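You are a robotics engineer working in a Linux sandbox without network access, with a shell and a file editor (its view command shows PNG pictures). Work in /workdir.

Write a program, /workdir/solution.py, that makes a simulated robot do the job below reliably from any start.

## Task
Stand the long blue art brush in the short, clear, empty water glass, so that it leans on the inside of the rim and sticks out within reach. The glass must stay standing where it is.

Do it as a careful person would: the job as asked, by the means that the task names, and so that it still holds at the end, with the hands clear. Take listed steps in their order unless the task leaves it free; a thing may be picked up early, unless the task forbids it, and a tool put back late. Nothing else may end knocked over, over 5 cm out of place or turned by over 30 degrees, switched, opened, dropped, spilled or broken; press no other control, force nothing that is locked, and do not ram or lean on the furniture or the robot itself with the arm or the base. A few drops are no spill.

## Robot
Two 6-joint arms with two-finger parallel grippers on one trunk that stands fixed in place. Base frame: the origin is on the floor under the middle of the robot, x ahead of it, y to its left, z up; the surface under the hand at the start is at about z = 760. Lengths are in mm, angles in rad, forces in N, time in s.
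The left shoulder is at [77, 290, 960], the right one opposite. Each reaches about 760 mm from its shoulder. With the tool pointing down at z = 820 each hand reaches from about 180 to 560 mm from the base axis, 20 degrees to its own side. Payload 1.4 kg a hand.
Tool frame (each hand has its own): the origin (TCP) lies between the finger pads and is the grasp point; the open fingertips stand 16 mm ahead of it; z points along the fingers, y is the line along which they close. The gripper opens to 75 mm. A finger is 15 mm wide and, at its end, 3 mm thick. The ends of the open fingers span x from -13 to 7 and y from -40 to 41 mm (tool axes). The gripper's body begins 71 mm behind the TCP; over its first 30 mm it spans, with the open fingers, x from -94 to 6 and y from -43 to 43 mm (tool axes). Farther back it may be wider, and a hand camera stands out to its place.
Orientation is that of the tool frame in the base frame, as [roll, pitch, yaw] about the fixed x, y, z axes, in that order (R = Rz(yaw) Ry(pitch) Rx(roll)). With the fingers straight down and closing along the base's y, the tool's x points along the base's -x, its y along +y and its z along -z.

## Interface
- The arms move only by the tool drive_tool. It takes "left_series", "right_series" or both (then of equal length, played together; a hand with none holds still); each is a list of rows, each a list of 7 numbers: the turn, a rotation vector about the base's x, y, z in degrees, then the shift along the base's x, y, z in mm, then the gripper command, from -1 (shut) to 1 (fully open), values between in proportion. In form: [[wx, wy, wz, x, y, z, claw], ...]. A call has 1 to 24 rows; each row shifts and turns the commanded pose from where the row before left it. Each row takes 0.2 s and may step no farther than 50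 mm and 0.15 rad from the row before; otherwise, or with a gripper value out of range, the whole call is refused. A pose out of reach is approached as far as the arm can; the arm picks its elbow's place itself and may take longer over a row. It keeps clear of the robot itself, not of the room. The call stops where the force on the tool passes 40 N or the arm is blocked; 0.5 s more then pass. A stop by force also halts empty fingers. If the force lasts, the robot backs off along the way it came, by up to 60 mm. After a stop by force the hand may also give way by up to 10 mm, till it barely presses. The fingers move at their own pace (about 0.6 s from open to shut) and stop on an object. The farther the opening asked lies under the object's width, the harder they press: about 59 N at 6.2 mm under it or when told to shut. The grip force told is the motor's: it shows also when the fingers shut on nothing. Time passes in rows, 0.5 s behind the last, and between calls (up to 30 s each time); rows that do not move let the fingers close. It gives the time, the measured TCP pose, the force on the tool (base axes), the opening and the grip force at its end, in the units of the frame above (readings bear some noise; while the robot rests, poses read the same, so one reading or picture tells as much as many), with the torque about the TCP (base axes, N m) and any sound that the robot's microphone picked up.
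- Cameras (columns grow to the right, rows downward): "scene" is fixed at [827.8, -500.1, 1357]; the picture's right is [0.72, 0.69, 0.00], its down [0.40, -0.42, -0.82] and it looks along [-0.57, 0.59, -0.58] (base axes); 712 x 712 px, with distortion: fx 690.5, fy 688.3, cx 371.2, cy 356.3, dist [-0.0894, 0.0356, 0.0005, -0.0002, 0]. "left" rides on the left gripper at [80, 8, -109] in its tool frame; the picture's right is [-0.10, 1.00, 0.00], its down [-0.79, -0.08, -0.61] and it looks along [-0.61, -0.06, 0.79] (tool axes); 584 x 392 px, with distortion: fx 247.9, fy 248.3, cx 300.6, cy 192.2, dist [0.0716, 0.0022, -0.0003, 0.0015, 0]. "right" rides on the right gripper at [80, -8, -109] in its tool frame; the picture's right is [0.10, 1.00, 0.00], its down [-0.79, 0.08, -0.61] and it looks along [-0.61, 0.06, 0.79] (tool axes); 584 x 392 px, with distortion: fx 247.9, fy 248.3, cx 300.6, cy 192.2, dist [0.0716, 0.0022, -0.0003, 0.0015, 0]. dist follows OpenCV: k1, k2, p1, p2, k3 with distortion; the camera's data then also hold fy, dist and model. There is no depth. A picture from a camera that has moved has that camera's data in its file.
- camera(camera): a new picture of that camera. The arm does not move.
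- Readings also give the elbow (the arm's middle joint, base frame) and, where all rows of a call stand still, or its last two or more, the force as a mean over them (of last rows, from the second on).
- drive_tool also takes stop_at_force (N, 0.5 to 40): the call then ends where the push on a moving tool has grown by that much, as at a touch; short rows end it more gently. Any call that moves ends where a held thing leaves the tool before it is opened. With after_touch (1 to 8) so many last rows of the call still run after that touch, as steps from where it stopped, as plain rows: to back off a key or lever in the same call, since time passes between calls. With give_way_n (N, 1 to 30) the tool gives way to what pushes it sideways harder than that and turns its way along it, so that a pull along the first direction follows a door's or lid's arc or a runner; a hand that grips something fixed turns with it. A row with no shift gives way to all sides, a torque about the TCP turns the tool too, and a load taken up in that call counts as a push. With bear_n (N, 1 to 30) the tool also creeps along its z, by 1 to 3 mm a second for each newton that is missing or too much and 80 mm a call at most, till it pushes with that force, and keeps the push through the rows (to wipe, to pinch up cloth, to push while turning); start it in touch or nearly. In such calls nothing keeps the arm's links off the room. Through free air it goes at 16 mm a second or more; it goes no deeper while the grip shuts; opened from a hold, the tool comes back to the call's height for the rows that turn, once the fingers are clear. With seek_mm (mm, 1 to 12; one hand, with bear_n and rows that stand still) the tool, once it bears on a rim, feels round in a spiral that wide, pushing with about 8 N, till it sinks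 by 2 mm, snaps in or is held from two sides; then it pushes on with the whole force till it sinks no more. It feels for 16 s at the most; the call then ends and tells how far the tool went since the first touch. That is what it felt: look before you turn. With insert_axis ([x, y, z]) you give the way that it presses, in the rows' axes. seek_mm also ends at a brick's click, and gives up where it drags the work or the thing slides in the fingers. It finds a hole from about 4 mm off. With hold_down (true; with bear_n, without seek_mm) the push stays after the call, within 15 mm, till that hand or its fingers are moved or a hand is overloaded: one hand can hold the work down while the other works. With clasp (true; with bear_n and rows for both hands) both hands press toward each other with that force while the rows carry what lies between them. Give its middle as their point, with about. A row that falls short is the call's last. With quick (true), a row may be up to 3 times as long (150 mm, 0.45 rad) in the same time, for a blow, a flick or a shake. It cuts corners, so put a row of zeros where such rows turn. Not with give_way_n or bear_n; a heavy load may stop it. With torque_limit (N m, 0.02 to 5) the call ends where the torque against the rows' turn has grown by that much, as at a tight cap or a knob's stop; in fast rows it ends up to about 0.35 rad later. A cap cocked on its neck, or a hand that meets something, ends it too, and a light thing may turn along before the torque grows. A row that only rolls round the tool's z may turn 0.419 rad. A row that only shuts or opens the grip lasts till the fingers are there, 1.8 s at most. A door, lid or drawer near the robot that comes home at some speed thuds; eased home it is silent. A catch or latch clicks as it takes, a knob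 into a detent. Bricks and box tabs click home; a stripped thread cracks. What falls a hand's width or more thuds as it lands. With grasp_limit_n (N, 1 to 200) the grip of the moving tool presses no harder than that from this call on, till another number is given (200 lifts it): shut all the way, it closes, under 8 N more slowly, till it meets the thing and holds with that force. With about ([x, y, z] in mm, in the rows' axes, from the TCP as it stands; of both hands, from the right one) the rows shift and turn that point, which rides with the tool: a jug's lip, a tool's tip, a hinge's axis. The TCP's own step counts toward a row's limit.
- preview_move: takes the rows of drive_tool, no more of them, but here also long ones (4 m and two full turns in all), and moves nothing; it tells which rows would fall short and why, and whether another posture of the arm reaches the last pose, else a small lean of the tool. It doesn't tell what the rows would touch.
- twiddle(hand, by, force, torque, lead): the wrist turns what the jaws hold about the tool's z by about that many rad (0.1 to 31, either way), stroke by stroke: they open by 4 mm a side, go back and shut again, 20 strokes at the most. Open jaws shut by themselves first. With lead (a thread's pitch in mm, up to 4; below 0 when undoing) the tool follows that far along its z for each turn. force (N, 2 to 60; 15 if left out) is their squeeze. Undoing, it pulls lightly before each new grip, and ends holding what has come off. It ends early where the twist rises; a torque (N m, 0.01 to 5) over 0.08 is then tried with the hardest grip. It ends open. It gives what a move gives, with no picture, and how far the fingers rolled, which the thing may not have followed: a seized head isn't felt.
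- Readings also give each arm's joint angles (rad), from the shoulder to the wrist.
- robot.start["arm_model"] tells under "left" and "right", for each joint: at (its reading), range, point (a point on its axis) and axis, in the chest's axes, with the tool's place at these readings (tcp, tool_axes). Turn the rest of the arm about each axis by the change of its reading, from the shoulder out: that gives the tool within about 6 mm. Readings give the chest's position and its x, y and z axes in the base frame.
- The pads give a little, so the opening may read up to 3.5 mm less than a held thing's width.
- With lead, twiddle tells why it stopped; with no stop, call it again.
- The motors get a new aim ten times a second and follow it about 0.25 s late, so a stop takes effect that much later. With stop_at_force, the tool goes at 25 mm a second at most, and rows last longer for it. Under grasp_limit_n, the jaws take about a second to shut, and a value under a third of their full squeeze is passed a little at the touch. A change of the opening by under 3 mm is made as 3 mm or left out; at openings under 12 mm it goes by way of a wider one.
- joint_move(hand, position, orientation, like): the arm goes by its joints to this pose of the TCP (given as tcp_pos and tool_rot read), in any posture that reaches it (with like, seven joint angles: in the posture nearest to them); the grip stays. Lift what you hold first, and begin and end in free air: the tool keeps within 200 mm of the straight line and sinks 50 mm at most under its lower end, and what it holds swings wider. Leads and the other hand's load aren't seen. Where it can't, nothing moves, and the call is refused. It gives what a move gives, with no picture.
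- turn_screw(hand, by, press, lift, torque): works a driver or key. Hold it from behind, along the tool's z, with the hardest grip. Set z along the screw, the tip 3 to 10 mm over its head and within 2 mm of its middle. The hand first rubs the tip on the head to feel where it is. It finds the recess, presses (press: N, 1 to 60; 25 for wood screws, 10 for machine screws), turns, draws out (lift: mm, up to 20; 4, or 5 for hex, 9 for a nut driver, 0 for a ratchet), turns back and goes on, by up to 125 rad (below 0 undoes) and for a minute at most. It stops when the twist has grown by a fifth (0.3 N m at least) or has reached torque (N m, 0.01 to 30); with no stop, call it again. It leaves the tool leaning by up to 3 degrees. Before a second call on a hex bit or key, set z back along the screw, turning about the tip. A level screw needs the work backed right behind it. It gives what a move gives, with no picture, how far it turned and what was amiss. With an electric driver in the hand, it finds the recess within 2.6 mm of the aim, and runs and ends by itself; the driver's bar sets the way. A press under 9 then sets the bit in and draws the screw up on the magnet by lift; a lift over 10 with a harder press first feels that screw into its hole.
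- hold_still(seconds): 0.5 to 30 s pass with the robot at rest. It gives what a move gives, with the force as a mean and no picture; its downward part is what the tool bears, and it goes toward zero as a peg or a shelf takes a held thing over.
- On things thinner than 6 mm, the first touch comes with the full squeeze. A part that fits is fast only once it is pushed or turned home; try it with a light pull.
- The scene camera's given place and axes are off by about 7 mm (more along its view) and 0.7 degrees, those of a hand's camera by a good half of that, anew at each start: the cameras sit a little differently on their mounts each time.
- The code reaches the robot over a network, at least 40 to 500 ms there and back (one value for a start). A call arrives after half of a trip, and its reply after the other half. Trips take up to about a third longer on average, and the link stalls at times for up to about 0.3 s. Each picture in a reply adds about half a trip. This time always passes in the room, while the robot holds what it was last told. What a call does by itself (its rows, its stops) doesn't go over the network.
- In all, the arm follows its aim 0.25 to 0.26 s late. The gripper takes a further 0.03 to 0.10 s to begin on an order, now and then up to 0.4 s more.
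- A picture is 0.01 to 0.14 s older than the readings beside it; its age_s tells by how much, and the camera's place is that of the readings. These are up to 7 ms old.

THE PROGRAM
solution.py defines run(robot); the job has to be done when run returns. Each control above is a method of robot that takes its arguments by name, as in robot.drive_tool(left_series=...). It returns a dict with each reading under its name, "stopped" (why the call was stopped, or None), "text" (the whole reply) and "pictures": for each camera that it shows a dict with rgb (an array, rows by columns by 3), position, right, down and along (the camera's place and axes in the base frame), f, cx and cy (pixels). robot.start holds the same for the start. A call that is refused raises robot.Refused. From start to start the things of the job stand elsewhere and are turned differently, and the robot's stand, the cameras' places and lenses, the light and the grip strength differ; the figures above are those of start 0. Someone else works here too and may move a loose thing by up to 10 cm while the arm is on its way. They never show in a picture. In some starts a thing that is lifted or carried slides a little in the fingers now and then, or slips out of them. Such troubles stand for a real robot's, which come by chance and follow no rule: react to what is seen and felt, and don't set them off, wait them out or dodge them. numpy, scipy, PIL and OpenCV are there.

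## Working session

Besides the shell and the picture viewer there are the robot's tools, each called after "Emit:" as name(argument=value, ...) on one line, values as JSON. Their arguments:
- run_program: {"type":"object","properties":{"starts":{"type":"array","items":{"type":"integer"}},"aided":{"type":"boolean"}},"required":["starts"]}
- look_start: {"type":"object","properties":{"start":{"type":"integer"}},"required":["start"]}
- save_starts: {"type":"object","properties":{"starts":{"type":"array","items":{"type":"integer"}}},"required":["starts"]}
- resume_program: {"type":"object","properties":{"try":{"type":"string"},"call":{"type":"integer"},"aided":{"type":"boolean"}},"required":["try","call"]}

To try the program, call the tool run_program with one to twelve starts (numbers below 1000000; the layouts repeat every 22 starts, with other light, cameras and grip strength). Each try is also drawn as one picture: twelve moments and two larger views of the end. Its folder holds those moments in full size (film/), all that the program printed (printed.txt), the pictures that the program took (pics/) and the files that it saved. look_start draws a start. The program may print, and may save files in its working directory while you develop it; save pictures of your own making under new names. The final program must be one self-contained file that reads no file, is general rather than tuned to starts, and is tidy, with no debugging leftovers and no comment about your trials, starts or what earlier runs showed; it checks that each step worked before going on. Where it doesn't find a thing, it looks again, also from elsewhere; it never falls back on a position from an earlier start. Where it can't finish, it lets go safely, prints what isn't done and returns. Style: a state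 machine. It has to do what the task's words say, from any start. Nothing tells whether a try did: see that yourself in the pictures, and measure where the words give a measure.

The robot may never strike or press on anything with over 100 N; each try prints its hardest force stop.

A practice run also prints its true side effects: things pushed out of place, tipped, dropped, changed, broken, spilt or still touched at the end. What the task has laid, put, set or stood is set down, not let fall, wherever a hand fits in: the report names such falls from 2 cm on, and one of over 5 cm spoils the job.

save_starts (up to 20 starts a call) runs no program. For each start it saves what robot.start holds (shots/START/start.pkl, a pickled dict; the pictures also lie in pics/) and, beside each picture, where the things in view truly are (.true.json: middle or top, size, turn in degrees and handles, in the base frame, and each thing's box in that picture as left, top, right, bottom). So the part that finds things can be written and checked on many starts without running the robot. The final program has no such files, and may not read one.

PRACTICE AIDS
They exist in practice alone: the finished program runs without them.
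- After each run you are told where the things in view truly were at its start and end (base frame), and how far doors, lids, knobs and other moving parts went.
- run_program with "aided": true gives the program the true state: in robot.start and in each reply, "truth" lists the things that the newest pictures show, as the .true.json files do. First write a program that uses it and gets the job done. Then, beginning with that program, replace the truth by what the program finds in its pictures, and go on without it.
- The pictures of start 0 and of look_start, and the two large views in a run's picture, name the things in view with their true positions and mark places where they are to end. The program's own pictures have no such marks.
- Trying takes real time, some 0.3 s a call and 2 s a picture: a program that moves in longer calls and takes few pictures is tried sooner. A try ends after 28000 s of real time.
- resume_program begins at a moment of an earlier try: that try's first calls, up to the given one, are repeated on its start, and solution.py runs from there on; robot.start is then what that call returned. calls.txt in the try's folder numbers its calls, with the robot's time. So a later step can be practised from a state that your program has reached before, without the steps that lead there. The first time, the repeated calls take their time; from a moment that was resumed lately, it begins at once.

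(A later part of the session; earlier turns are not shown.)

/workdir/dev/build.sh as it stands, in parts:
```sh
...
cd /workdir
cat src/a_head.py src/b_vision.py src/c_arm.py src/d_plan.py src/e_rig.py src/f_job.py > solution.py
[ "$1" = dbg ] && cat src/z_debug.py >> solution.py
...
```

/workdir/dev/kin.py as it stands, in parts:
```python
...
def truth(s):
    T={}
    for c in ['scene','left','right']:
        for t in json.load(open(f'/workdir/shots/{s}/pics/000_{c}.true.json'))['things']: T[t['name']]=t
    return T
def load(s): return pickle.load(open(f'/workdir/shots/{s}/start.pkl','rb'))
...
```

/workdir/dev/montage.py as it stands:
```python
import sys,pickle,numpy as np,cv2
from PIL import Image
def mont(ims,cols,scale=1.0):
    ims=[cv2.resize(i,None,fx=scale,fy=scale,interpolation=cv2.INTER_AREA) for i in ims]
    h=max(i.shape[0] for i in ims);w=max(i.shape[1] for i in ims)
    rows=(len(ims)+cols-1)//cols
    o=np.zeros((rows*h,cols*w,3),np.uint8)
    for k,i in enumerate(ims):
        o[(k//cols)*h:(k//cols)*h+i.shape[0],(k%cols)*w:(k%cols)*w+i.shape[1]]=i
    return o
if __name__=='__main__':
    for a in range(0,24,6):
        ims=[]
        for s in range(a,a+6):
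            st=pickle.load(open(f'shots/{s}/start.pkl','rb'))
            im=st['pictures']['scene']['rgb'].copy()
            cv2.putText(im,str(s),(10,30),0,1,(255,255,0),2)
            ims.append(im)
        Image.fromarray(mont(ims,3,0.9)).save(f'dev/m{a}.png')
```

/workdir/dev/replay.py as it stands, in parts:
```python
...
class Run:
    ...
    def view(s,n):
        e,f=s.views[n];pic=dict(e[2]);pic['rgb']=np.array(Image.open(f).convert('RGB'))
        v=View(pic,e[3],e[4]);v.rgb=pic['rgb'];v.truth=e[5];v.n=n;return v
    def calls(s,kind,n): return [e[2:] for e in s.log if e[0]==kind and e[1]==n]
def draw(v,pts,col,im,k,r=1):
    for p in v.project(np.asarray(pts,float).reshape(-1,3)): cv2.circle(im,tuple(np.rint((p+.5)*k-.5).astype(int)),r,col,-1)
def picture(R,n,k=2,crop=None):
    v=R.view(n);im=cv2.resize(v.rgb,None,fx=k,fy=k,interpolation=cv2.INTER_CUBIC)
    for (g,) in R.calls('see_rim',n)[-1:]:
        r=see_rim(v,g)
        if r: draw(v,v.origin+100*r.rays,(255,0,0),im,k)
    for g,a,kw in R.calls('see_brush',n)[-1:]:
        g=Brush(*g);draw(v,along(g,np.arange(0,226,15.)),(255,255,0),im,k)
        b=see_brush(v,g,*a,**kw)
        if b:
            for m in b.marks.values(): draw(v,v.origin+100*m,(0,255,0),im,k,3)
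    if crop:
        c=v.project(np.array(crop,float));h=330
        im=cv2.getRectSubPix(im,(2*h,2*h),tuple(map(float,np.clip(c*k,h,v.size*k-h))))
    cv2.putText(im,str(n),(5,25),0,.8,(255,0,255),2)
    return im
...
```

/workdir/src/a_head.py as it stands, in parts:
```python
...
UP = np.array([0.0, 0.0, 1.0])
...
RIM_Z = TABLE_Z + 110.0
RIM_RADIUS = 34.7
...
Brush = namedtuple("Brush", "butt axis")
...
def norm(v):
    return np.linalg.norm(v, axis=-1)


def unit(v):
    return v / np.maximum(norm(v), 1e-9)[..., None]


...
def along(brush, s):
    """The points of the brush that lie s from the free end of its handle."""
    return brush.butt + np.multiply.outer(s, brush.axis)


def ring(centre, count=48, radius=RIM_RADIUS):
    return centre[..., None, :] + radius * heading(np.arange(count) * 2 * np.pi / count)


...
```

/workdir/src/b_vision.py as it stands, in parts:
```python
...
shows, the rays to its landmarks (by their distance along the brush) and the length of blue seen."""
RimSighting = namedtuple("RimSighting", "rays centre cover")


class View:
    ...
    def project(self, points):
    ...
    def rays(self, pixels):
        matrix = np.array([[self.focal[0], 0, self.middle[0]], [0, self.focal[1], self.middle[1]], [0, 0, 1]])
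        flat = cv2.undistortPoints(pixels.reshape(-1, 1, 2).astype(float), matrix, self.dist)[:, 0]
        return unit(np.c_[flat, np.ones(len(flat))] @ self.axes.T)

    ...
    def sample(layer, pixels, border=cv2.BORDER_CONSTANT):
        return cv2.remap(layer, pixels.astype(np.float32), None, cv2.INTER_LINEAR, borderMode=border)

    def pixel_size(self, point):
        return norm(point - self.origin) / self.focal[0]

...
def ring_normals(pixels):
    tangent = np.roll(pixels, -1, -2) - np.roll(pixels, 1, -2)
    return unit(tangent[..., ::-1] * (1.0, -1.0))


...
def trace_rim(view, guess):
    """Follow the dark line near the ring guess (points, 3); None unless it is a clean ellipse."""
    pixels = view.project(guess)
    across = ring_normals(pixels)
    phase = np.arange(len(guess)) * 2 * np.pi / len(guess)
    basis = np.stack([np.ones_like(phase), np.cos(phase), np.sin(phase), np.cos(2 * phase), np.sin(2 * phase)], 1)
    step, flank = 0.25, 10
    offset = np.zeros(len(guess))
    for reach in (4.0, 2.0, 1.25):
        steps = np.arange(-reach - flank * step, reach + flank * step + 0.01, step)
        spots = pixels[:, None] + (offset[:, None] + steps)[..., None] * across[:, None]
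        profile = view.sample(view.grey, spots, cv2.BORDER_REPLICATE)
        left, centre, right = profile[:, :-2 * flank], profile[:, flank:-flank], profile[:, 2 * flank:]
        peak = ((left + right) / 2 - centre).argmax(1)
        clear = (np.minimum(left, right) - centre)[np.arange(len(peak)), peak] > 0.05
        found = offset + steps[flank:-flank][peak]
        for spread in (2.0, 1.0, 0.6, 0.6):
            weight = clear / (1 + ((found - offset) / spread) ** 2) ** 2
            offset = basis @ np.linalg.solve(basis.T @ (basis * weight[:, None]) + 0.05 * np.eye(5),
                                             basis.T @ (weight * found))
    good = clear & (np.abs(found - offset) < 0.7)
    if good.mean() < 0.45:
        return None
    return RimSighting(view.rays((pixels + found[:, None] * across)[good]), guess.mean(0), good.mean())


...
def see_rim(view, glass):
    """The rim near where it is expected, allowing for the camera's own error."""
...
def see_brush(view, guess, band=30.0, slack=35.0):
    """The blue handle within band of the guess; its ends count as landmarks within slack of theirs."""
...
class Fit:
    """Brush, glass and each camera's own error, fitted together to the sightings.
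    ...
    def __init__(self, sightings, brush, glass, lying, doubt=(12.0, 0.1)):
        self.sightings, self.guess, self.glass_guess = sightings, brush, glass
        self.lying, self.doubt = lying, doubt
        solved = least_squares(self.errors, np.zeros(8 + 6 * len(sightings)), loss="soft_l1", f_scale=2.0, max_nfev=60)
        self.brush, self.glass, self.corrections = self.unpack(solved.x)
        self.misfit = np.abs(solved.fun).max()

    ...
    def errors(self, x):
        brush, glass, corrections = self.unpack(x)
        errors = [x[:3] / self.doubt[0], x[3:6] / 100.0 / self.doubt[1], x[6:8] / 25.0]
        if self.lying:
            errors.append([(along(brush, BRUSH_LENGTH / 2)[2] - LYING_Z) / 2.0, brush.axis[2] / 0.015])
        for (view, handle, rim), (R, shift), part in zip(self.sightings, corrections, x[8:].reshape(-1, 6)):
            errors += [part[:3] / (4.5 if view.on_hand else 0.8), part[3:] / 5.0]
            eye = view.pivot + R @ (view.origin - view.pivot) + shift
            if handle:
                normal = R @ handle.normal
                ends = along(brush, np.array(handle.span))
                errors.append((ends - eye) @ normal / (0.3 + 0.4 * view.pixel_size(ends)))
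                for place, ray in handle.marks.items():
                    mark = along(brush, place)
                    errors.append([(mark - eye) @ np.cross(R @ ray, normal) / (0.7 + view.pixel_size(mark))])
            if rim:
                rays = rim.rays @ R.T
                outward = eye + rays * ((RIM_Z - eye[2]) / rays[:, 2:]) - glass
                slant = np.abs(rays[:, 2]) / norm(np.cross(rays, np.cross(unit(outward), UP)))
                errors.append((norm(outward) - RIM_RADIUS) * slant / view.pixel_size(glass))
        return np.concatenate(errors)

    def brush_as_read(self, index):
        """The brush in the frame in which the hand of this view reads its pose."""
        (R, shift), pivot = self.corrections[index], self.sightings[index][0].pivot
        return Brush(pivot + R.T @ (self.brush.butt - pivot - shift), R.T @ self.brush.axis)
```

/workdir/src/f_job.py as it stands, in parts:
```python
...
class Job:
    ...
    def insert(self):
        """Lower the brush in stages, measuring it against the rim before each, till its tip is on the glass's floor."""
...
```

```bash
cd /workdir; python3 - <<'E'
import re
s=open('src/b_vision.py').read()
s=s.replace('''RimSighting = namedtuple("RimSighting", "rays centre cover")
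''','''RimSighting = namedtuple("RimSighting", "normals centre cover")
RimSighting.__doc__ = """The outward normals of planes through the camera that touch the rim, the rim's
centre as this camera would have it, and the share of the rim that was seen."""
''')
s=s.replace('''    return RimSighting(view.rays((pixels + found[:, None] * across)[good]), guess.mean(0), good.mean())
''','''    spots = pixels + found[:, None] * across
    tangents = ring_normals(pixels + offset[:, None] * across)[:, ::-1] * (1.0, -1.0)
    normals = unit(np.cross(view.rays(spots - tangents), view.rays(spots + tangents)))
    normals *= np.sign(normals @ (view.origin - guess.mean(0)))[:, None]
    return RimSighting(normals[good], guess.mean(0), good.mean())
''')
s=s.replace('''                rays = rim.rays @ R.T
                outward = eye + rays * ((RIM_Z - eye[2]) / rays[:, 2:]) - glass
                slant = np.abs(rays[:, 2]) / norm(np.cross(rays, np.cross(unit(outward), UP)))
                errors.append((norm(outward) - RIM_RADIUS) * slant / view.pixel_size(glass))
''','''                normals = rim.normals @ R.T
                errors.append((normals @ (glass - eye) + RIM_RADIUS * norm(normals[:, :2])) / view.pixel_size(glass))
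''')
s=s.replace('''        solved = least_squares(self.errors, np.zeros(8 + 6 * len(sightings)), loss="soft_l1", f_scale=2.0, max_nfev=60)
''','''        solved = least_squares(self.errors, np.zeros(8 + 6 * len(sightings)), method="lm")
''')
open('src/b_vision.py','w').write(s)
s=open('dev/replay.py').read()
s=s.replace("if r: draw(v,v.origin+100*r.rays,(255,0,0),im,k)","if r: draw(v,ring(r.centre),(255,0,0),im,k)")
open('dev/replay.py','w').write(s)
E
grep -n "insert$" -A9 runs/004*/printed.txt | grep -E "#|TRUE" | cut -c1-170; grep PLAN runs/004*/printed.txt
cat > dev/t2.py <<'E'
import sys;sys.path.insert(0,'dev')
from replay import *
R=Run(4)
def true_brush(v):
    b=v.truth['art brush'];y,t=np.radians(b['yaw']),np.radians(b['tilt']);u=np.array([np.cos(y)*np.cos(t),np.sin(y)*np.cos(t),np.sin(t)])
    return Brush(np.array(b['centre'])-112.5*u,u),np.r_[v.truth['brush water glass']['centre'][:2],870.]
ns=[n for n in R.views if R.calls('see_brush',n) and R.calls('see_rim',n) and R.views[n][0][4] is not None]
for b in ns:
    a=b-1
    S=[]
    for n in(a,b):
        v=R.view(n);g,ar,kw=R.calls('see_brush',n)[-1];G=R.calls('see_rim',n)[-1][0]
        h=see_brush(v,Brush(*g),*ar)
        if h: h.marks.pop(166.0,None)
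        S.append((v,h,see_rim(v,G)))
    B,Gt=true_brush(v)
    f=Fit(S,Brush(*g),G,False,(25,.2))
    print(a,'mis %.1f'%f.misfit,'tip-glass',f.brush.butt-f.glass,'true',B.butt-Gt,'axis',f.brush.axis*100,B.axis*100,'guess',Brush(*g).axis*100,[(np.degrees(Rotation.from_matrix(r).as_rotvec()),t) for r,t in f.corrections])
E
python3 dev/t2.py
```

```text
39-     rim #20 scene ('0.95', array([ 3.4, -6.9, -4.5]))
40-     brush #20 scene (array([  6., 136.]), [0.0, 166.0], 131)
41-     rim #21 hand ('0.73', array([11.9,  4.8, 21.3]))
42-     brush #21 hand (array([ -9., 132.]), [0.0], 143)
45-       TRUE [416.0, -6.0, 989.0] 4.0 76 [225.0, 9.0, 10.0] [879.0, 1099.0] [373.0, -13.0] rel err [  5.8 -10.7  18.5]
92-     rim #46 scene ('0.94', array([ 2.6, -5.2, -3.3]))
93-     brush #46 scene (array([  4., 131.]), [0.0], 129)
94-     rim #47 hand ('0.72', array([ 5.9, -4.8, 26.2]))
95-     brush #47 hand (array([-16., 124.]), [0.0], 141)
98-       TRUE [412.0, -5.0, 992.0] -4.0 67 [225.0, 9.0, 10.0] [887.0, 1098.0] [373.0, -13.0] rel err [ 7.6 -5.5 20.6]
142-     rim #70 scene ('0.95', array([ 3.4, -6.9, -4.5]))
143-     brush #70 scene (array([  7., 135.]), [0.0, 166.0], 130)
144-     rim #71 hand ('0.70', array([ 6.4, -4. , 28.6]))
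145-     brush #71 hand (array([-18., 126.]), [0.0], 145)
148-       TRUE [409.0, -4.0, 993.0] -3.0 67 [225.0, 9.0, 10.0] [887.0, 1098.0] [373.0, -13.0] rel err [  4.6 -14.4  16.6]
193-     rim #94 scene ('0.98', array([ 3.4, -6.9, -4.5]))
194-     brush #94 scene (array([ 70., 155.]), [166.0], 86)
195-     rim #95 hand ('0.70', array([15.5, 15.9, 16.4]))
196-     brush #95 hand (array([  3., 139.]), [0.0], 138)
199-       TRUE [426.0, -6.0, 989.0] 47.0 87 [225.0, 9.0, 10.0] [876.0, 1102.0] [373.0, -13.0] rel err [ 3.2 -2.7 -6.6]
247-     rim #122 scene None
248-     brush #122 scene (array([-43., 121.]), [], 165)
249-     rim #123 hand None
250-     brush #123 hand (array([-18., 167.]), [0.0, 166.0], 187)
253-   #124 left rows 24 t 208.8 p [488.9  19.6 951.4] lag [ -63.5 -154.7  112.1] F [-8.3, 2.7, -2.4] w 6.8  
254-   #125 left rows 22 t 213.8 p [551.5 172.4 845.6] lag [-0.9 -1.9  6.3] F [-1.8, -1.3, 0.0] w 6.8  
255-   #126 left rows 15 t 217.5 p [554.9 174.8 784.1] lag [ 1.6 -1.4 14.1] F [0.5, 0.6, 3.0] w 6.8  
     PLAN left Grasp(bristles_down=False, reach=148.0, camera_down=True, pitch=10, roll=0)
     PLAN left Grasp(bristles_down=False, reach=148.0, camera_down=True, pitch=10, roll=0)
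     PLAN left Grasp(bristles_down=False, reach=148.0, camera_down=True, pitch=10, roll=0)
     PLAN left Grasp(bristles_down=False, reach=148.0, camera_down=True, pitch=10, roll=0)
     PLAN left Grasp(bristles_down=False, reach=148.0, camera_down=True, pitch=10, roll=0)
20 mis 1.8 tip-glass [20.1  5.  12.4] true [15.9  5.1  9.8] axis [22.2  1.8 97.5] [24.1  1.7 97. ] guess [35.8 -0.9 93.4] [(array([ 0.3,  0.2, -0. ]), array([ 1.5, -1.3,  6.6])), (array([-4.2,  3.2,  0.5]), array([-1.4,  1.5, -8.9]))]
46 mis 1.8 tip-glass [-1.  11.5 19.2] true [-4.9 11.1 18.4] axis [37.  -2.7 92.9] [39.  -2.7 92.1] guess [35.4 -1.1 93.5] [(array([0.3, 0.1, 0. ]), array([ 1.1, -1.9,  7.5])), (array([-4.1,  3.2,  0.6]), array([-1. ,  1.5, -9.1]))]
70 mis 1.9 tip-glass [-3.7 11.9 19.6] true [-7.9 11.3 19.4] axis [37.2 -2.7 92.8] [39.  -2.  92.1] guess [35.8 -0.5 93.4] [(array([ 0.3,  0.2, -0. ]), array([ 1.1, -1.5,  7.1])), (array([-4.4,  3.5,  0.6]), array([-1. ,  1.2, -8.1]))]
94 mis 1.8 tip-glass [46.4 -4.4 16. ] true [49.   2.7  6.7] axis [ 6.5 10.8 99.2] [ 3.6  3.8 99.9] guess [34.9 -0.9 93.7] [(array([ 0.3,  0.2, -0. ]), array([ 0.8, -0.8,  6.3])), (array([-4.3,  3. ,  0.9]), array([-0.8,  1.3, -8.8]))]
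122 mis 1.5 tip-glass [ -6.1 -37.2  37.4] true [ 39.6 -30.3   7.7] axis [-1.5 -3.4 99.9] [ 1.3 -5.1 99.9] guess [-10.  -33.4  93.7] [(array([ 0., -0., -0.]), array([0.2, 0.2, 0. ])), (array([0. , 0.6, 0.3]), array([-0.4,  0.1, -0.3]))]
```

```bash
cd /workdir; python3 dev/replay.py 4 1.3 20 46 94 122; head -30 runs/004*/calls.txt | cut -c1-200; sed -n 150,250p runs/004*/printed.txt | cut -c1-200 | grep -E "^ +#|^[a-z]"
```

```text
1 0.1 s camera
2 4.1 s drive_tool
3 4.2 s camera
4 4.5 s camera
5 8.5 s drive_tool
6 8.6 s camera
7 8.9 s camera
8 11.0 s drive_tool
9 11.1 s camera
10 12.3 s drive_tool
11 13.3 s drive_tool
12 14.4 s drive_tool
13 15.8 s drive_tool
14 17.1 s drive_tool
15 17.2 s camera
16 19.8 s drive_tool
17 21.9 s drive_tool
18 27.3 s drive_tool
19 29.0 s drive_tool
20 29.1 s camera
21 29.4 s camera
22 35.8 s drive_tool
23 37.4 s drive_tool
24 41.1 s drive_tool
25 42.3 s drive_tool
26 43.6 s drive_tool
27 44.8 s drive_tool
28 47.1 s drive_tool
29 49.4 s drive_tool
30 49.5 s camera
put_back
   #72 left rows 24 t 119.5 p [536.2 146.5 865.1] lag [  1.8 -36.   26.9] F [-3.2, -0.3, 0.0] w 6.8  
   #73 left rows 5 t 121.2 p [533.6 182.9 843.4] lag [-0.8  0.4  5.2] F [-8.3, 1.1, -0.1] w 6.8  
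   #74 left rows 15 t 124.8 p [538.1 182.4 778.6] lag [2.9 0.3 8.6] F [-3.6, 0.7, 2.4] w 6.8  
   #75 left rows 3 t 126.1 p [538.3 182.2 778.4] lag [ 3.1  0.1 13.4] F [0.5, 0.1, 3.4] w 6.8  
   #76 left rows 5 t 128.3 p [539.5 181.6 778.5] lag [ 4.3 -0.5 13.5] F [-4.6, 0.0, 3.8] w 33.8  
step_back
   #77 left rows 8 t 130.6 p [534.1 184.1 934.6] lag [1.4 0.8 4.6] F [-7.4, 1.4, -2.8] w 33.8  
survey
plan
post_lookout
approach
   #81 left rows 5 t 134.6 p [534.7 182.6 845.2] lag [1.5 1.4 9. ] F [4.4, -0.6, 1.6] w 33.8  
descend
   #84 left rows 5 t 137.0 p [538.8 176.6 796.5] lag [1.2 1.1 7.1] F [-9.3, 3.0, 0.8] w 33.8  
   #86 left rows 2 t 138.4 p [537.8 177.  790.1] lag [2.4 0.4 5.2] F [9.7, -1.2, 0.3] w 33.8  
   #87 left rows 5 t 140.1 p [536.9 177.9 779.1] lag [ 2.7  0.6 11.2] F [4.0, -2.1, 4.5] w 33.8  
   #88 left rows 3 t 141.3 p [536.9 177.8 778.7] lag [ 2.7  0.5 15.8] F [4.3, -1.0, 5.0] w 33.8  
pinch
   #90 left rows 6 t 143.7 p [543.1 176.1 778.5] lag [ 8.9 -1.2 15.6] F [4.9, -0.8, 3.8] w 6.8  
   #91 left rows 8 t 146.0 p [539.5 177.3 829.2] lag [-3.6  1.2 -9.3] F [-0.3, 0.9, -2.0] w 6.8  
carry
   #92 left rows 24 t 151.5 p [ 463.8    2.7 1027.1] lag [ 56.    8.2 -26.1] F [6.5, -5.3, 2.1] w 6.8  
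   #93 left rows 5 t 153.2 p [ 408.7   -4.2 1050.6] lag [ 0.9  1.3 -2.6] F [3.2, -4.3, 0.1] w 6.8  
insert
reconsider
put_back
   #96 left rows 24 t 159.9 p [545.3 139.2 867.1] lag [  2.2 -36.9  28.6] F [-10.3, 4.0, -1.8] w 6.8  
   #97 left rows 5 t 161.6 p [542.6 177.2 844.1] lag [-0.5  1.1  5.6] F [-6.7, 1.8, -0.9] w 6.8  
   #98 left rows 15 t 165.3 p [546.4 176.2 785.9] lag [ 2.8  1.2 16. ] F [-1.4, 1.4, 3.1] w 6.8  
   #99 left rows 3 t 166.6 p [546.6 176.4 781.5] lag [ 3.   1.4 16.6] F [1.7, 0.2, 3.2] w 6.8  
   #100 left rows 3 t 167.8 p [546.5 175.9 780.7] lag [ 2.9  0.9 20.8] F [-6.0, 2.8, 5.3] w 6.8  
   #101 left rows 5 t 170.1 p [547.1 176.6 782.7] lag [ 3.5  1.6 22.8] F [1.8, 0.4, 0.5] w 33.6  
step_back
   #102 left rows 8 t 172.4 p [539.2 179.7 936.1] lag [ 6.4 -0.5  6.1] F [-9.0, 2.9, -3.6] w 33.6  
survey
plan
post_lookout
   #104 right rows 4 t 175.5 p [ 328.1 -239.  1002.8] lag [ 2.2  0.1 -1.4] F [0.8, 2.0, -1.3] w 0.0  
approach
   #107 left rows 5 t 178.2 p [544.4 180.1 845.3] lag [1.9 0.8 9.1] F [0.4, 0.4, 2.0] w 33.6  
descend
   #110 left rows 5 t 180.7 p [548.3 175.3 798.2] lag [1.6 1.2 8.9] F [0.5, 0.7, 0.3] w 33.6  
   #112 left rows 2 t 182.1 p [544.3 176.4 786.7] lag [-0.7  1.9  3.6] F [4.7, -0.9, 0.8] w 33.6  
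   #113 left rows 2 t 183.1 p [543.9 176.4 786.6] lag [-3.3  2.7 -1.9] F [-2.3, 0.8, -0.4] w 33.6  
   #114 left rows 2 t 184.2 p [544.4 176.2 788.3] lag [-5.4  3.2 -5.7] F [-1.3, 1.4, -1.7] w 33.6  
   #115 left rows 5 t 185.8 p [551.5 174.9 780. ] lag [-0.4  2.4  1.3] F [9.1, -2.3, 0.1] w 33.6  
   #116 left rows 3 t 187.1 p [551.5 174.4 779.5] lag [-0.4  1.9  5.8] F [3.5, -0.2, 0.5] w 33.6  
pinch
   #118 left rows 6 t 189.6 p [552.4 174.3 779.3] lag [0.5 1.8 5.6] F [6.1, -0.9, 2.4] w 6.8  
   #119 left rows 7 t 191.7 p [550.2 176.1 832.8] lag [-2.2  1.8 -6.5] F [-1.7, 0.7, -1.6] w 6.8  
carry
   #120 left rows 24 t 197.1 p [484.4  13.8 952.7] lag [ 130.6   57.4 -100.5] F [6.4, -1.6, 0.9] w 6.8  
   #121 left rows 22 t 202.2 p [ 356.7  -42.8 1050.6] lag [ 2.9  0.8 -2.6] F [3.5, -2.2, -0.7] w 6.8  
insert
```

View /workdir/dev/a.png

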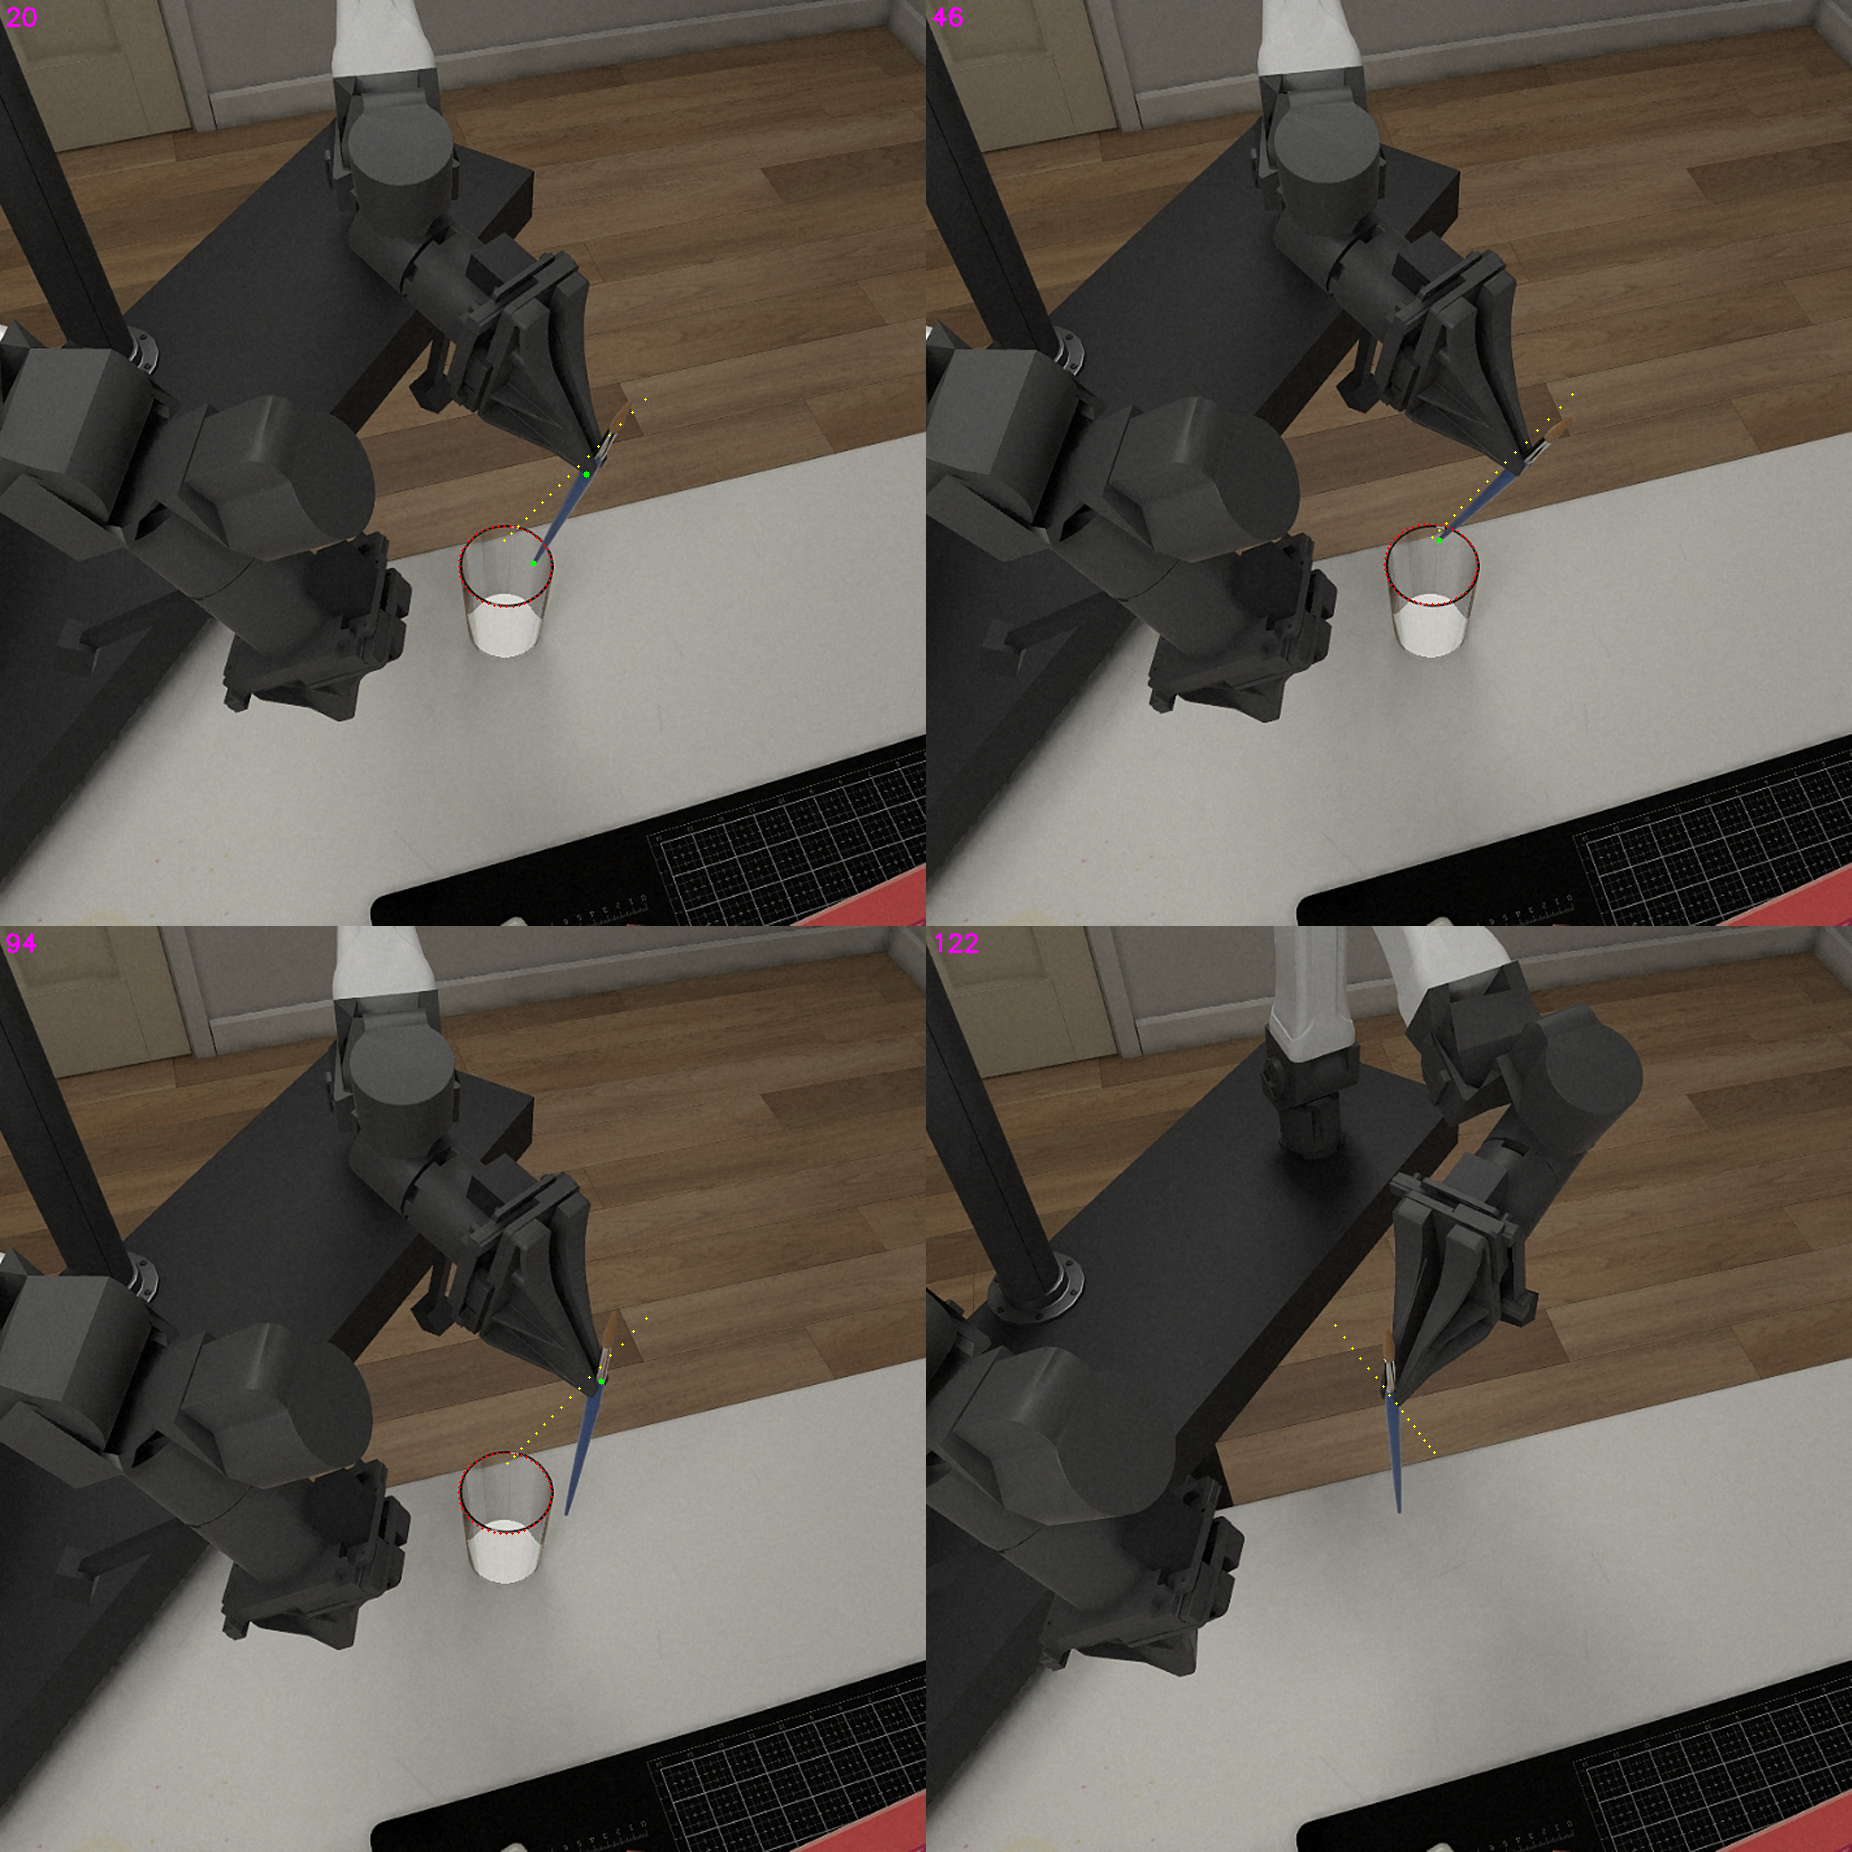

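```bash
cd /workdir; python3 dev/replay.py 4 1.5 21 95 15 89; python3 - <<'E'
import json,glob,collections
H=collections.defaultdict(list)
for f in glob.glob('shots/*/pics/*scene.true.json')+glob.glob('shots/*/*scene.true.json'):
    d=json.load(open(f))
    d=d['things'] if isinstance(d,dict) and 'things' in d else d
    for t in d: H[t['name']].append(t)
for k,v in H.items():
    import numpy as np
    c=np.array([t['centre'] for t in v]);print(k,len(v),c.min(0),c.max(0),v[0]['size'],max(t['foot_top_z'][1] for t in v))
E
cat dev/t_plan.py; python3 -c "
import pickle;s=pickle.load(open('/workdir/shots/0/start.pkl','rb'));print(s['arm_model']['left']['range'],s['arm_model']['right']['range'])"
```

```text
art brush 40 [421.   1. 765.] [627. 208. 765.] [225.0, 9.0, 10.0] 770.0
import sys,time;sys.path.insert(0,'dev')
from kin import truth,load
exec(''.join(open(f'src/{n}.py').read() for n in('a_head','b_vision','c_arm','d_plan')))
np.set_printoptions(precision=1,suppress=True,linewidth=170)
for s in range(22):
    st=load(s);T=truth(s);t0=time.time()
    arms=[Arm(h,st) for h in('left','right')]
    for a in arms:
        P=Pose(np.array(st[a.side+'_tcp_pos']),Rotation.from_euler('xyz',st[a.side+'_tool_rot']).as_matrix())
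        Q=a.pose(a.joints(P)[0]);assert norm(Q.p-P.p)<.01 and abs(Q.R-P.R).max()<1e-6
    G=np.array(T['brush water glass']['centre']);G[2]=870
    b=T['art brush'];u=heading(np.radians(b['yaw']));B=Brush(np.array(b['centre'])-u*112.5,u)
    eye=st['pictures']['scene']['position']
    arm,g,R=plan_job(arms,B,G,eye);t1=time.time()
    pose=grasp_pose(B,g);held=to_tool(pose,B)
    ic=plan_insertion(arm,held,g.bristles_down,G,[eye])[1]
    fin=insertion_pose(R,held,g.bristles_down,G,GLASS_DEPTH);ent=insertion_pose(R,held,g.bristles_down,G,-25)
    up=R@lower_end(held,g.bristles_down)[1]
    other=arms[1] if arm is arms[0] else arms[0]
    c=st['pictures'][other.side];P=Pose(np.array(st[other.side+'_tcp_pos']),Rotation.from_euler('xyz',st[other.side+'_tool_rot']).as_matrix())
    mount=Pose((c['position']-P.p)@P.R,P.R.T@np.stack([c['right'],c['down'],c['along']],1))
    sights=[(arm.spheres(p,9.),pts) for p,pts in sight_points(R,held,g.bristles_down,G)]
    L=plan_lookouts(other,mount,G,np.concatenate([x for x,_ in sights]),sights,eye)
    e=L[0].p+L[0].R@mount.p-G
    print(s,arm.side,'bristle' if g.bristles_down else 'handle ','A' if g.camera_down else 'B',g.reach,'pitch %3.0f roll %3.0f'%(np.degrees(g.pitch),np.degrees(g.roll)),'slack %.2f'%arm.slack(pose),'room %3.0f'%glass_gap(arm.spheres(pose,34),G),
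      '| ic %.2f lean %.0f az %4.0f slack %.2f %.2f room %.0f h %.0f tilt %.0f'%(ic,np.degrees(np.arccos(up[2])),np.degrees(np.arctan2(up[1],up[0])),arm.slack(ent),arm.slack(fin),glass_gap(arm.spheres(fin,46),G),table_gap(arm.spheres(fin,46)),np.degrees(np.arccos(-R[2,2]))),
      '| look',len(L),L[0].p,'az %.0f d %.0f'%(np.degrees(np.arctan2(e[1],e[0])),norm(e)),'t %.1f %.1f'%(t1-t0,time.time()-t1))
[[-2.58309, 3.01942], [-1.53589, 2.05949], [0.0, 0.0], [0.03491, 3.05433], [-1.53589, 1.53589], [0.03491, 3.10669], [-2.05949, 2.05949]] [[-2.58309, 3.01942], [-1.53589, 2.05949], [0.0, 0.0], [0.03491, 3.05433], [-1.53589, 1.53589], [0.03491, 3.10669], [-2.05949, 2.05949]]Traceback (most recent call last):
  File "<stdin>", line 9, in <module>
KeyError: 'centre'
```

View /workdir/dev/a.png

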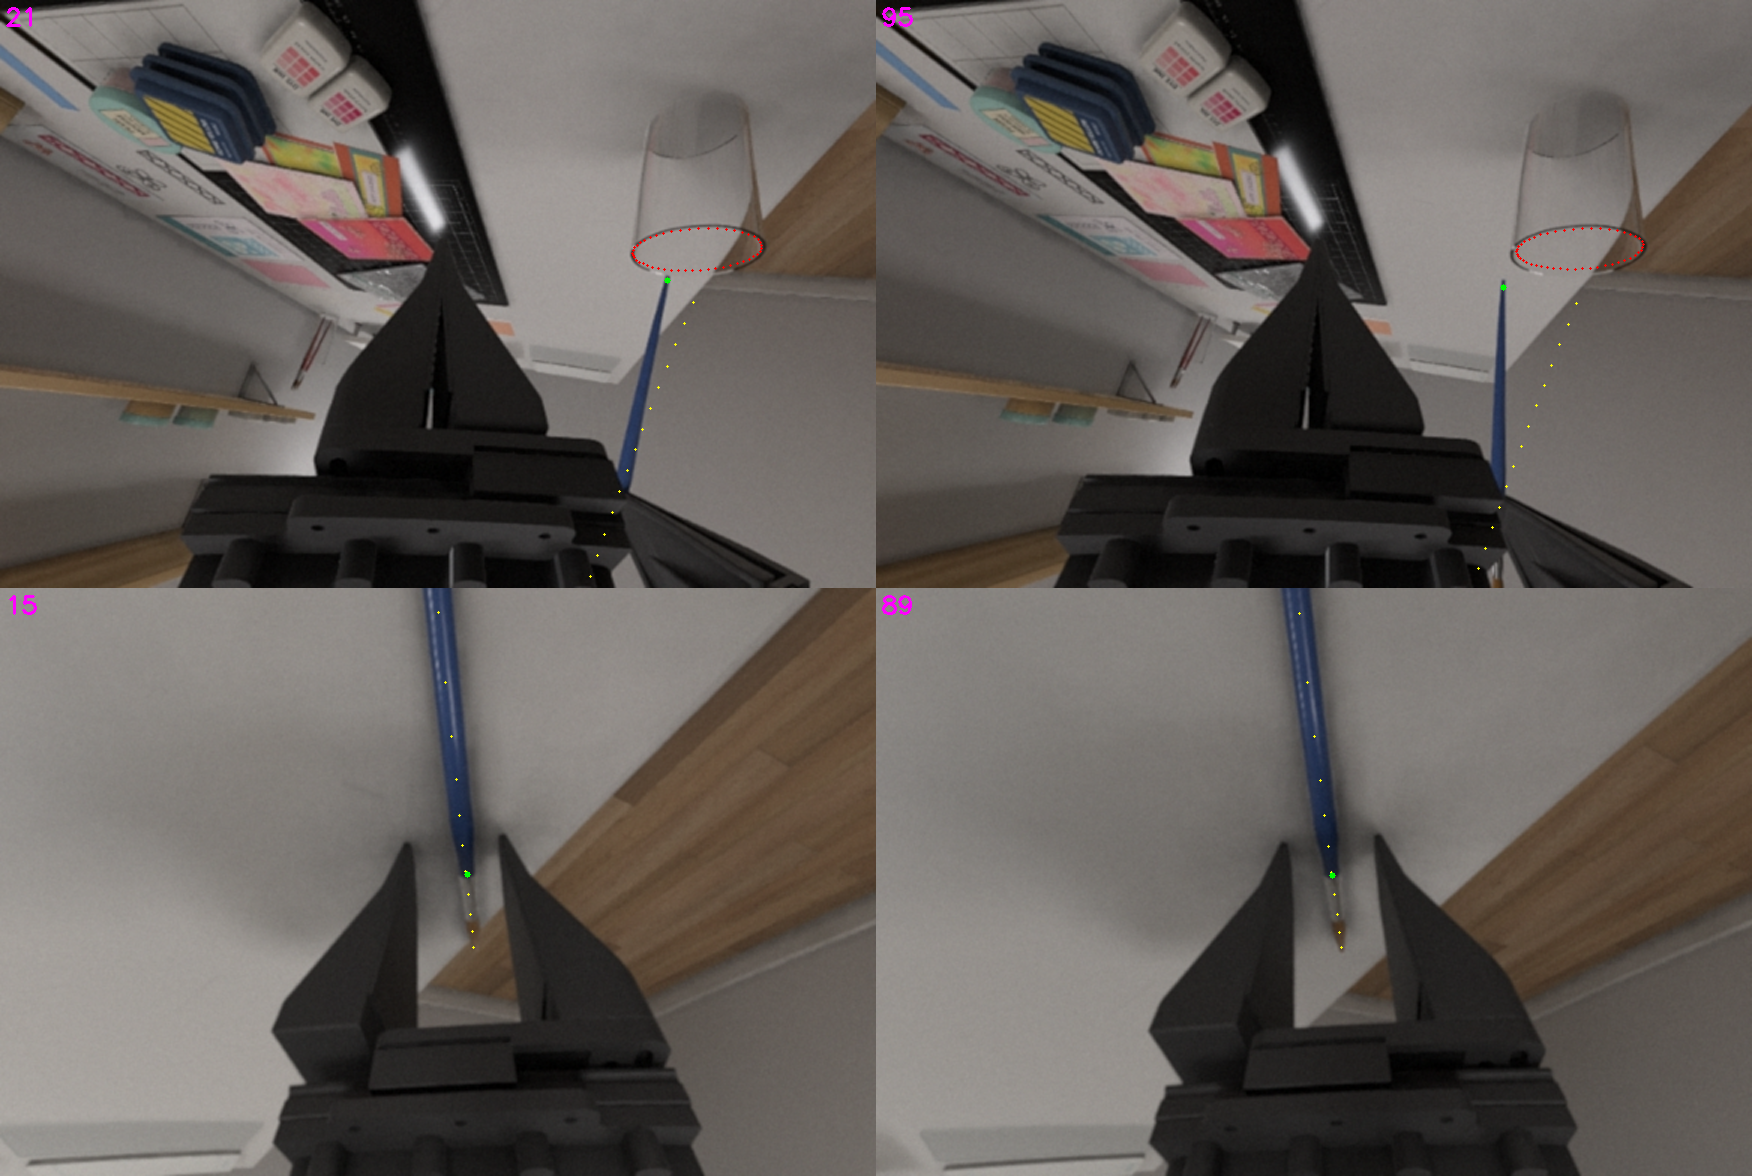

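```bash
cd /workdir; cat > dev/t4.py <<'E'
import sys;sys.path.insert(0,'dev')
from replay import *
R=Run(4)
ims=[]
for n in (6,9,15,89):
    v=R.view(n);g,ar,kw=R.calls('see_brush',n)[-1];g=Brush(*g)
    h=see_brush(v,g,*ar);B=Fit([(v,h,None)],g,np.array([0,0,870.]),True,(6,.1)).brush_as_read(0)
    s=np.arange(60,235,.125);t=np.arange(-10,10,.125);side=unit(np.cross(B.axis,along(B,120.)-v.origin))
    px=v.project(along(B,s)[None]+t[:,None,None]*side)
    im=cv2.remap(v.rgb,px.astype(np.float32),None,cv2.INTER_CUBIC);im=np.clip(im*1.7,0,255).astype(np.uint8)
    bl=v.sample(v.blue,px);w=(bl>0.5*np.percentile(bl,90,axis=0)).sum(0)*.125
    print(n,[(int(s[i]),w[i-16:i+16].mean().round(1)) for i in range(160,860,40)])
    for k in range(60,235,10): cv2.putText(im,str(k),(int((k-60)*8),15),0,.5,(255,0,0),1);cv2.line(im,(int((k-60)*8),0),(int((k-60)*8),25),(255,0,0))
    ims.append(im)
Image.fromarray(np.vstack(ims)).save('dev/a.png')
E
python3 dev/t4.py | sed 's/np.float64//g'; cat shots/0/pics/*scene.true.json | head -c 1500
```

```text
6 [(80, (0.0)), (85, (2.9)), (90, (6.7)), (95, (7.0)), (100, (7.3)), (105, (7.4)), (110, (7.6)), (115, (7.8)), (120, (7.8)), (125, (7.9)), (130, (8.2)), (135, (8.2)), (140, (8.0)), (145, (7.6)), (150, (7.2)), (155, (6.8)), (160, (6.4)), (165, (5.8))]
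9 [(80, (6.4)), (85, (6.7)), (90, (6.9)), (95, (7.0)), (100, (7.2)), (105, (7.3)), (110, (7.4)), (115, (7.4)), (120, (7.5)), (125, (7.6)), (130, (7.6)), (135, (7.6)), (140, (7.3)), (145, (6.9)), (150, (6.6)), (155, (6.1)), (160, (5.9)), (165, (5.2))]
15 [(80, (6.4)), (85, (6.5)), (90, (6.8)), (95, (6.9)), (100, (7.0)), (105, (7.0)), (110, (7.1)), (115, (7.2)), (120, (7.2)), (125, (7.1)), (130, (7.2)), (135, (7.5)), (140, (7.6)), (145, (7.2)), (150, (6.4)), (155, (5.5)), (160, (5.2)), (165, (4.6))]
89 [(80, (6.3)), (85, (6.5)), (90, (6.7)), (95, (6.9)), (100, (7.0)), (105, (7.1)), (110, (7.0)), (115, (7.0)), (120, (7.1)), (125, (7.1)), (130, (7.1)), (135, (7.3)), (140, (7.5)), (145, (7.2)), (150, (6.3)), (155, (5.6)), (160, (5.0)), (165, (4.3))]
{"time_s": 0.0, "things": [{"name": "art brush", "centre": [565.0, 149.0, 765.0], "size": [225.0, 9.0, 10.0], "yaw": -13.0, "tilt": 0, "foot_top_z": [760.0, 770.0], "box": [519, 399, 653, 501]}, {"name": "water jar", "top": [344.0, -184.0, 769.0], "size": [43.0, 43.0], "yaw": 98.0}, {"name": "brush water glass", "centre": [344.0, -184.0, 815.0], "size": [72.0, 70.0, 110.0], "yaw": 98.0, "tilt": 0, "foot_top_z": [760.0, 870.0], "box": [220, 404, 290, 516]}, {"name": "pink dye pad lid", "centre": [447.0, -315.0, 778.0], "size": [39.0, 68.0, 12.0], "yaw": -111.0, "tilt": 0, "foot_top_z": [772.0, 784.0], "box": [195, 577, 252, 649]}, {"name": "pink dye ink pad", "centre": [447.0, -315.0, 773.0], "size": [39.0, 67.0, 13.0], "yaw": -111.0, "tilt": 0, "foot_top_z": [766.0, 779.0], "box": [198, 605, 252, 652]}, {"name": "coral dye pad lid", "centre": [433.0, -353.0, 778.0], "size": [39.0, 68.0, 12.0], "yaw": -111.0, "tilt": 0, "foot_top_z": [772.0, 784.0], "box": [154, 589, 209, 665]}, {"name": "yellow blending tool", "centre": [322.0, -399.0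, 796.0], "size": [32.0, 32.0, 73.0], "yaw": -135.0, "tilt": 0, "foot_top_z": [760.0, 833.0], "box": [55, 542, 100, 608]}, {"name": "coral dye ink pad", "centre": [433.0, -353.0, 773.0], "size": [39.0, 67.0, 13.0], "yaw": -111.0, "tilt": 0, "foot_top_z": [766.0, 779.0], "box": [167, 647, 210, 668]}, {"name": "orange card flap", "centre": [573.0, -255.0, 768.0], "handles": [[590.0, -285.0, 769.0]], "moves": "turns", "axis": [-0.91, -0.41, 0.0], "p
```

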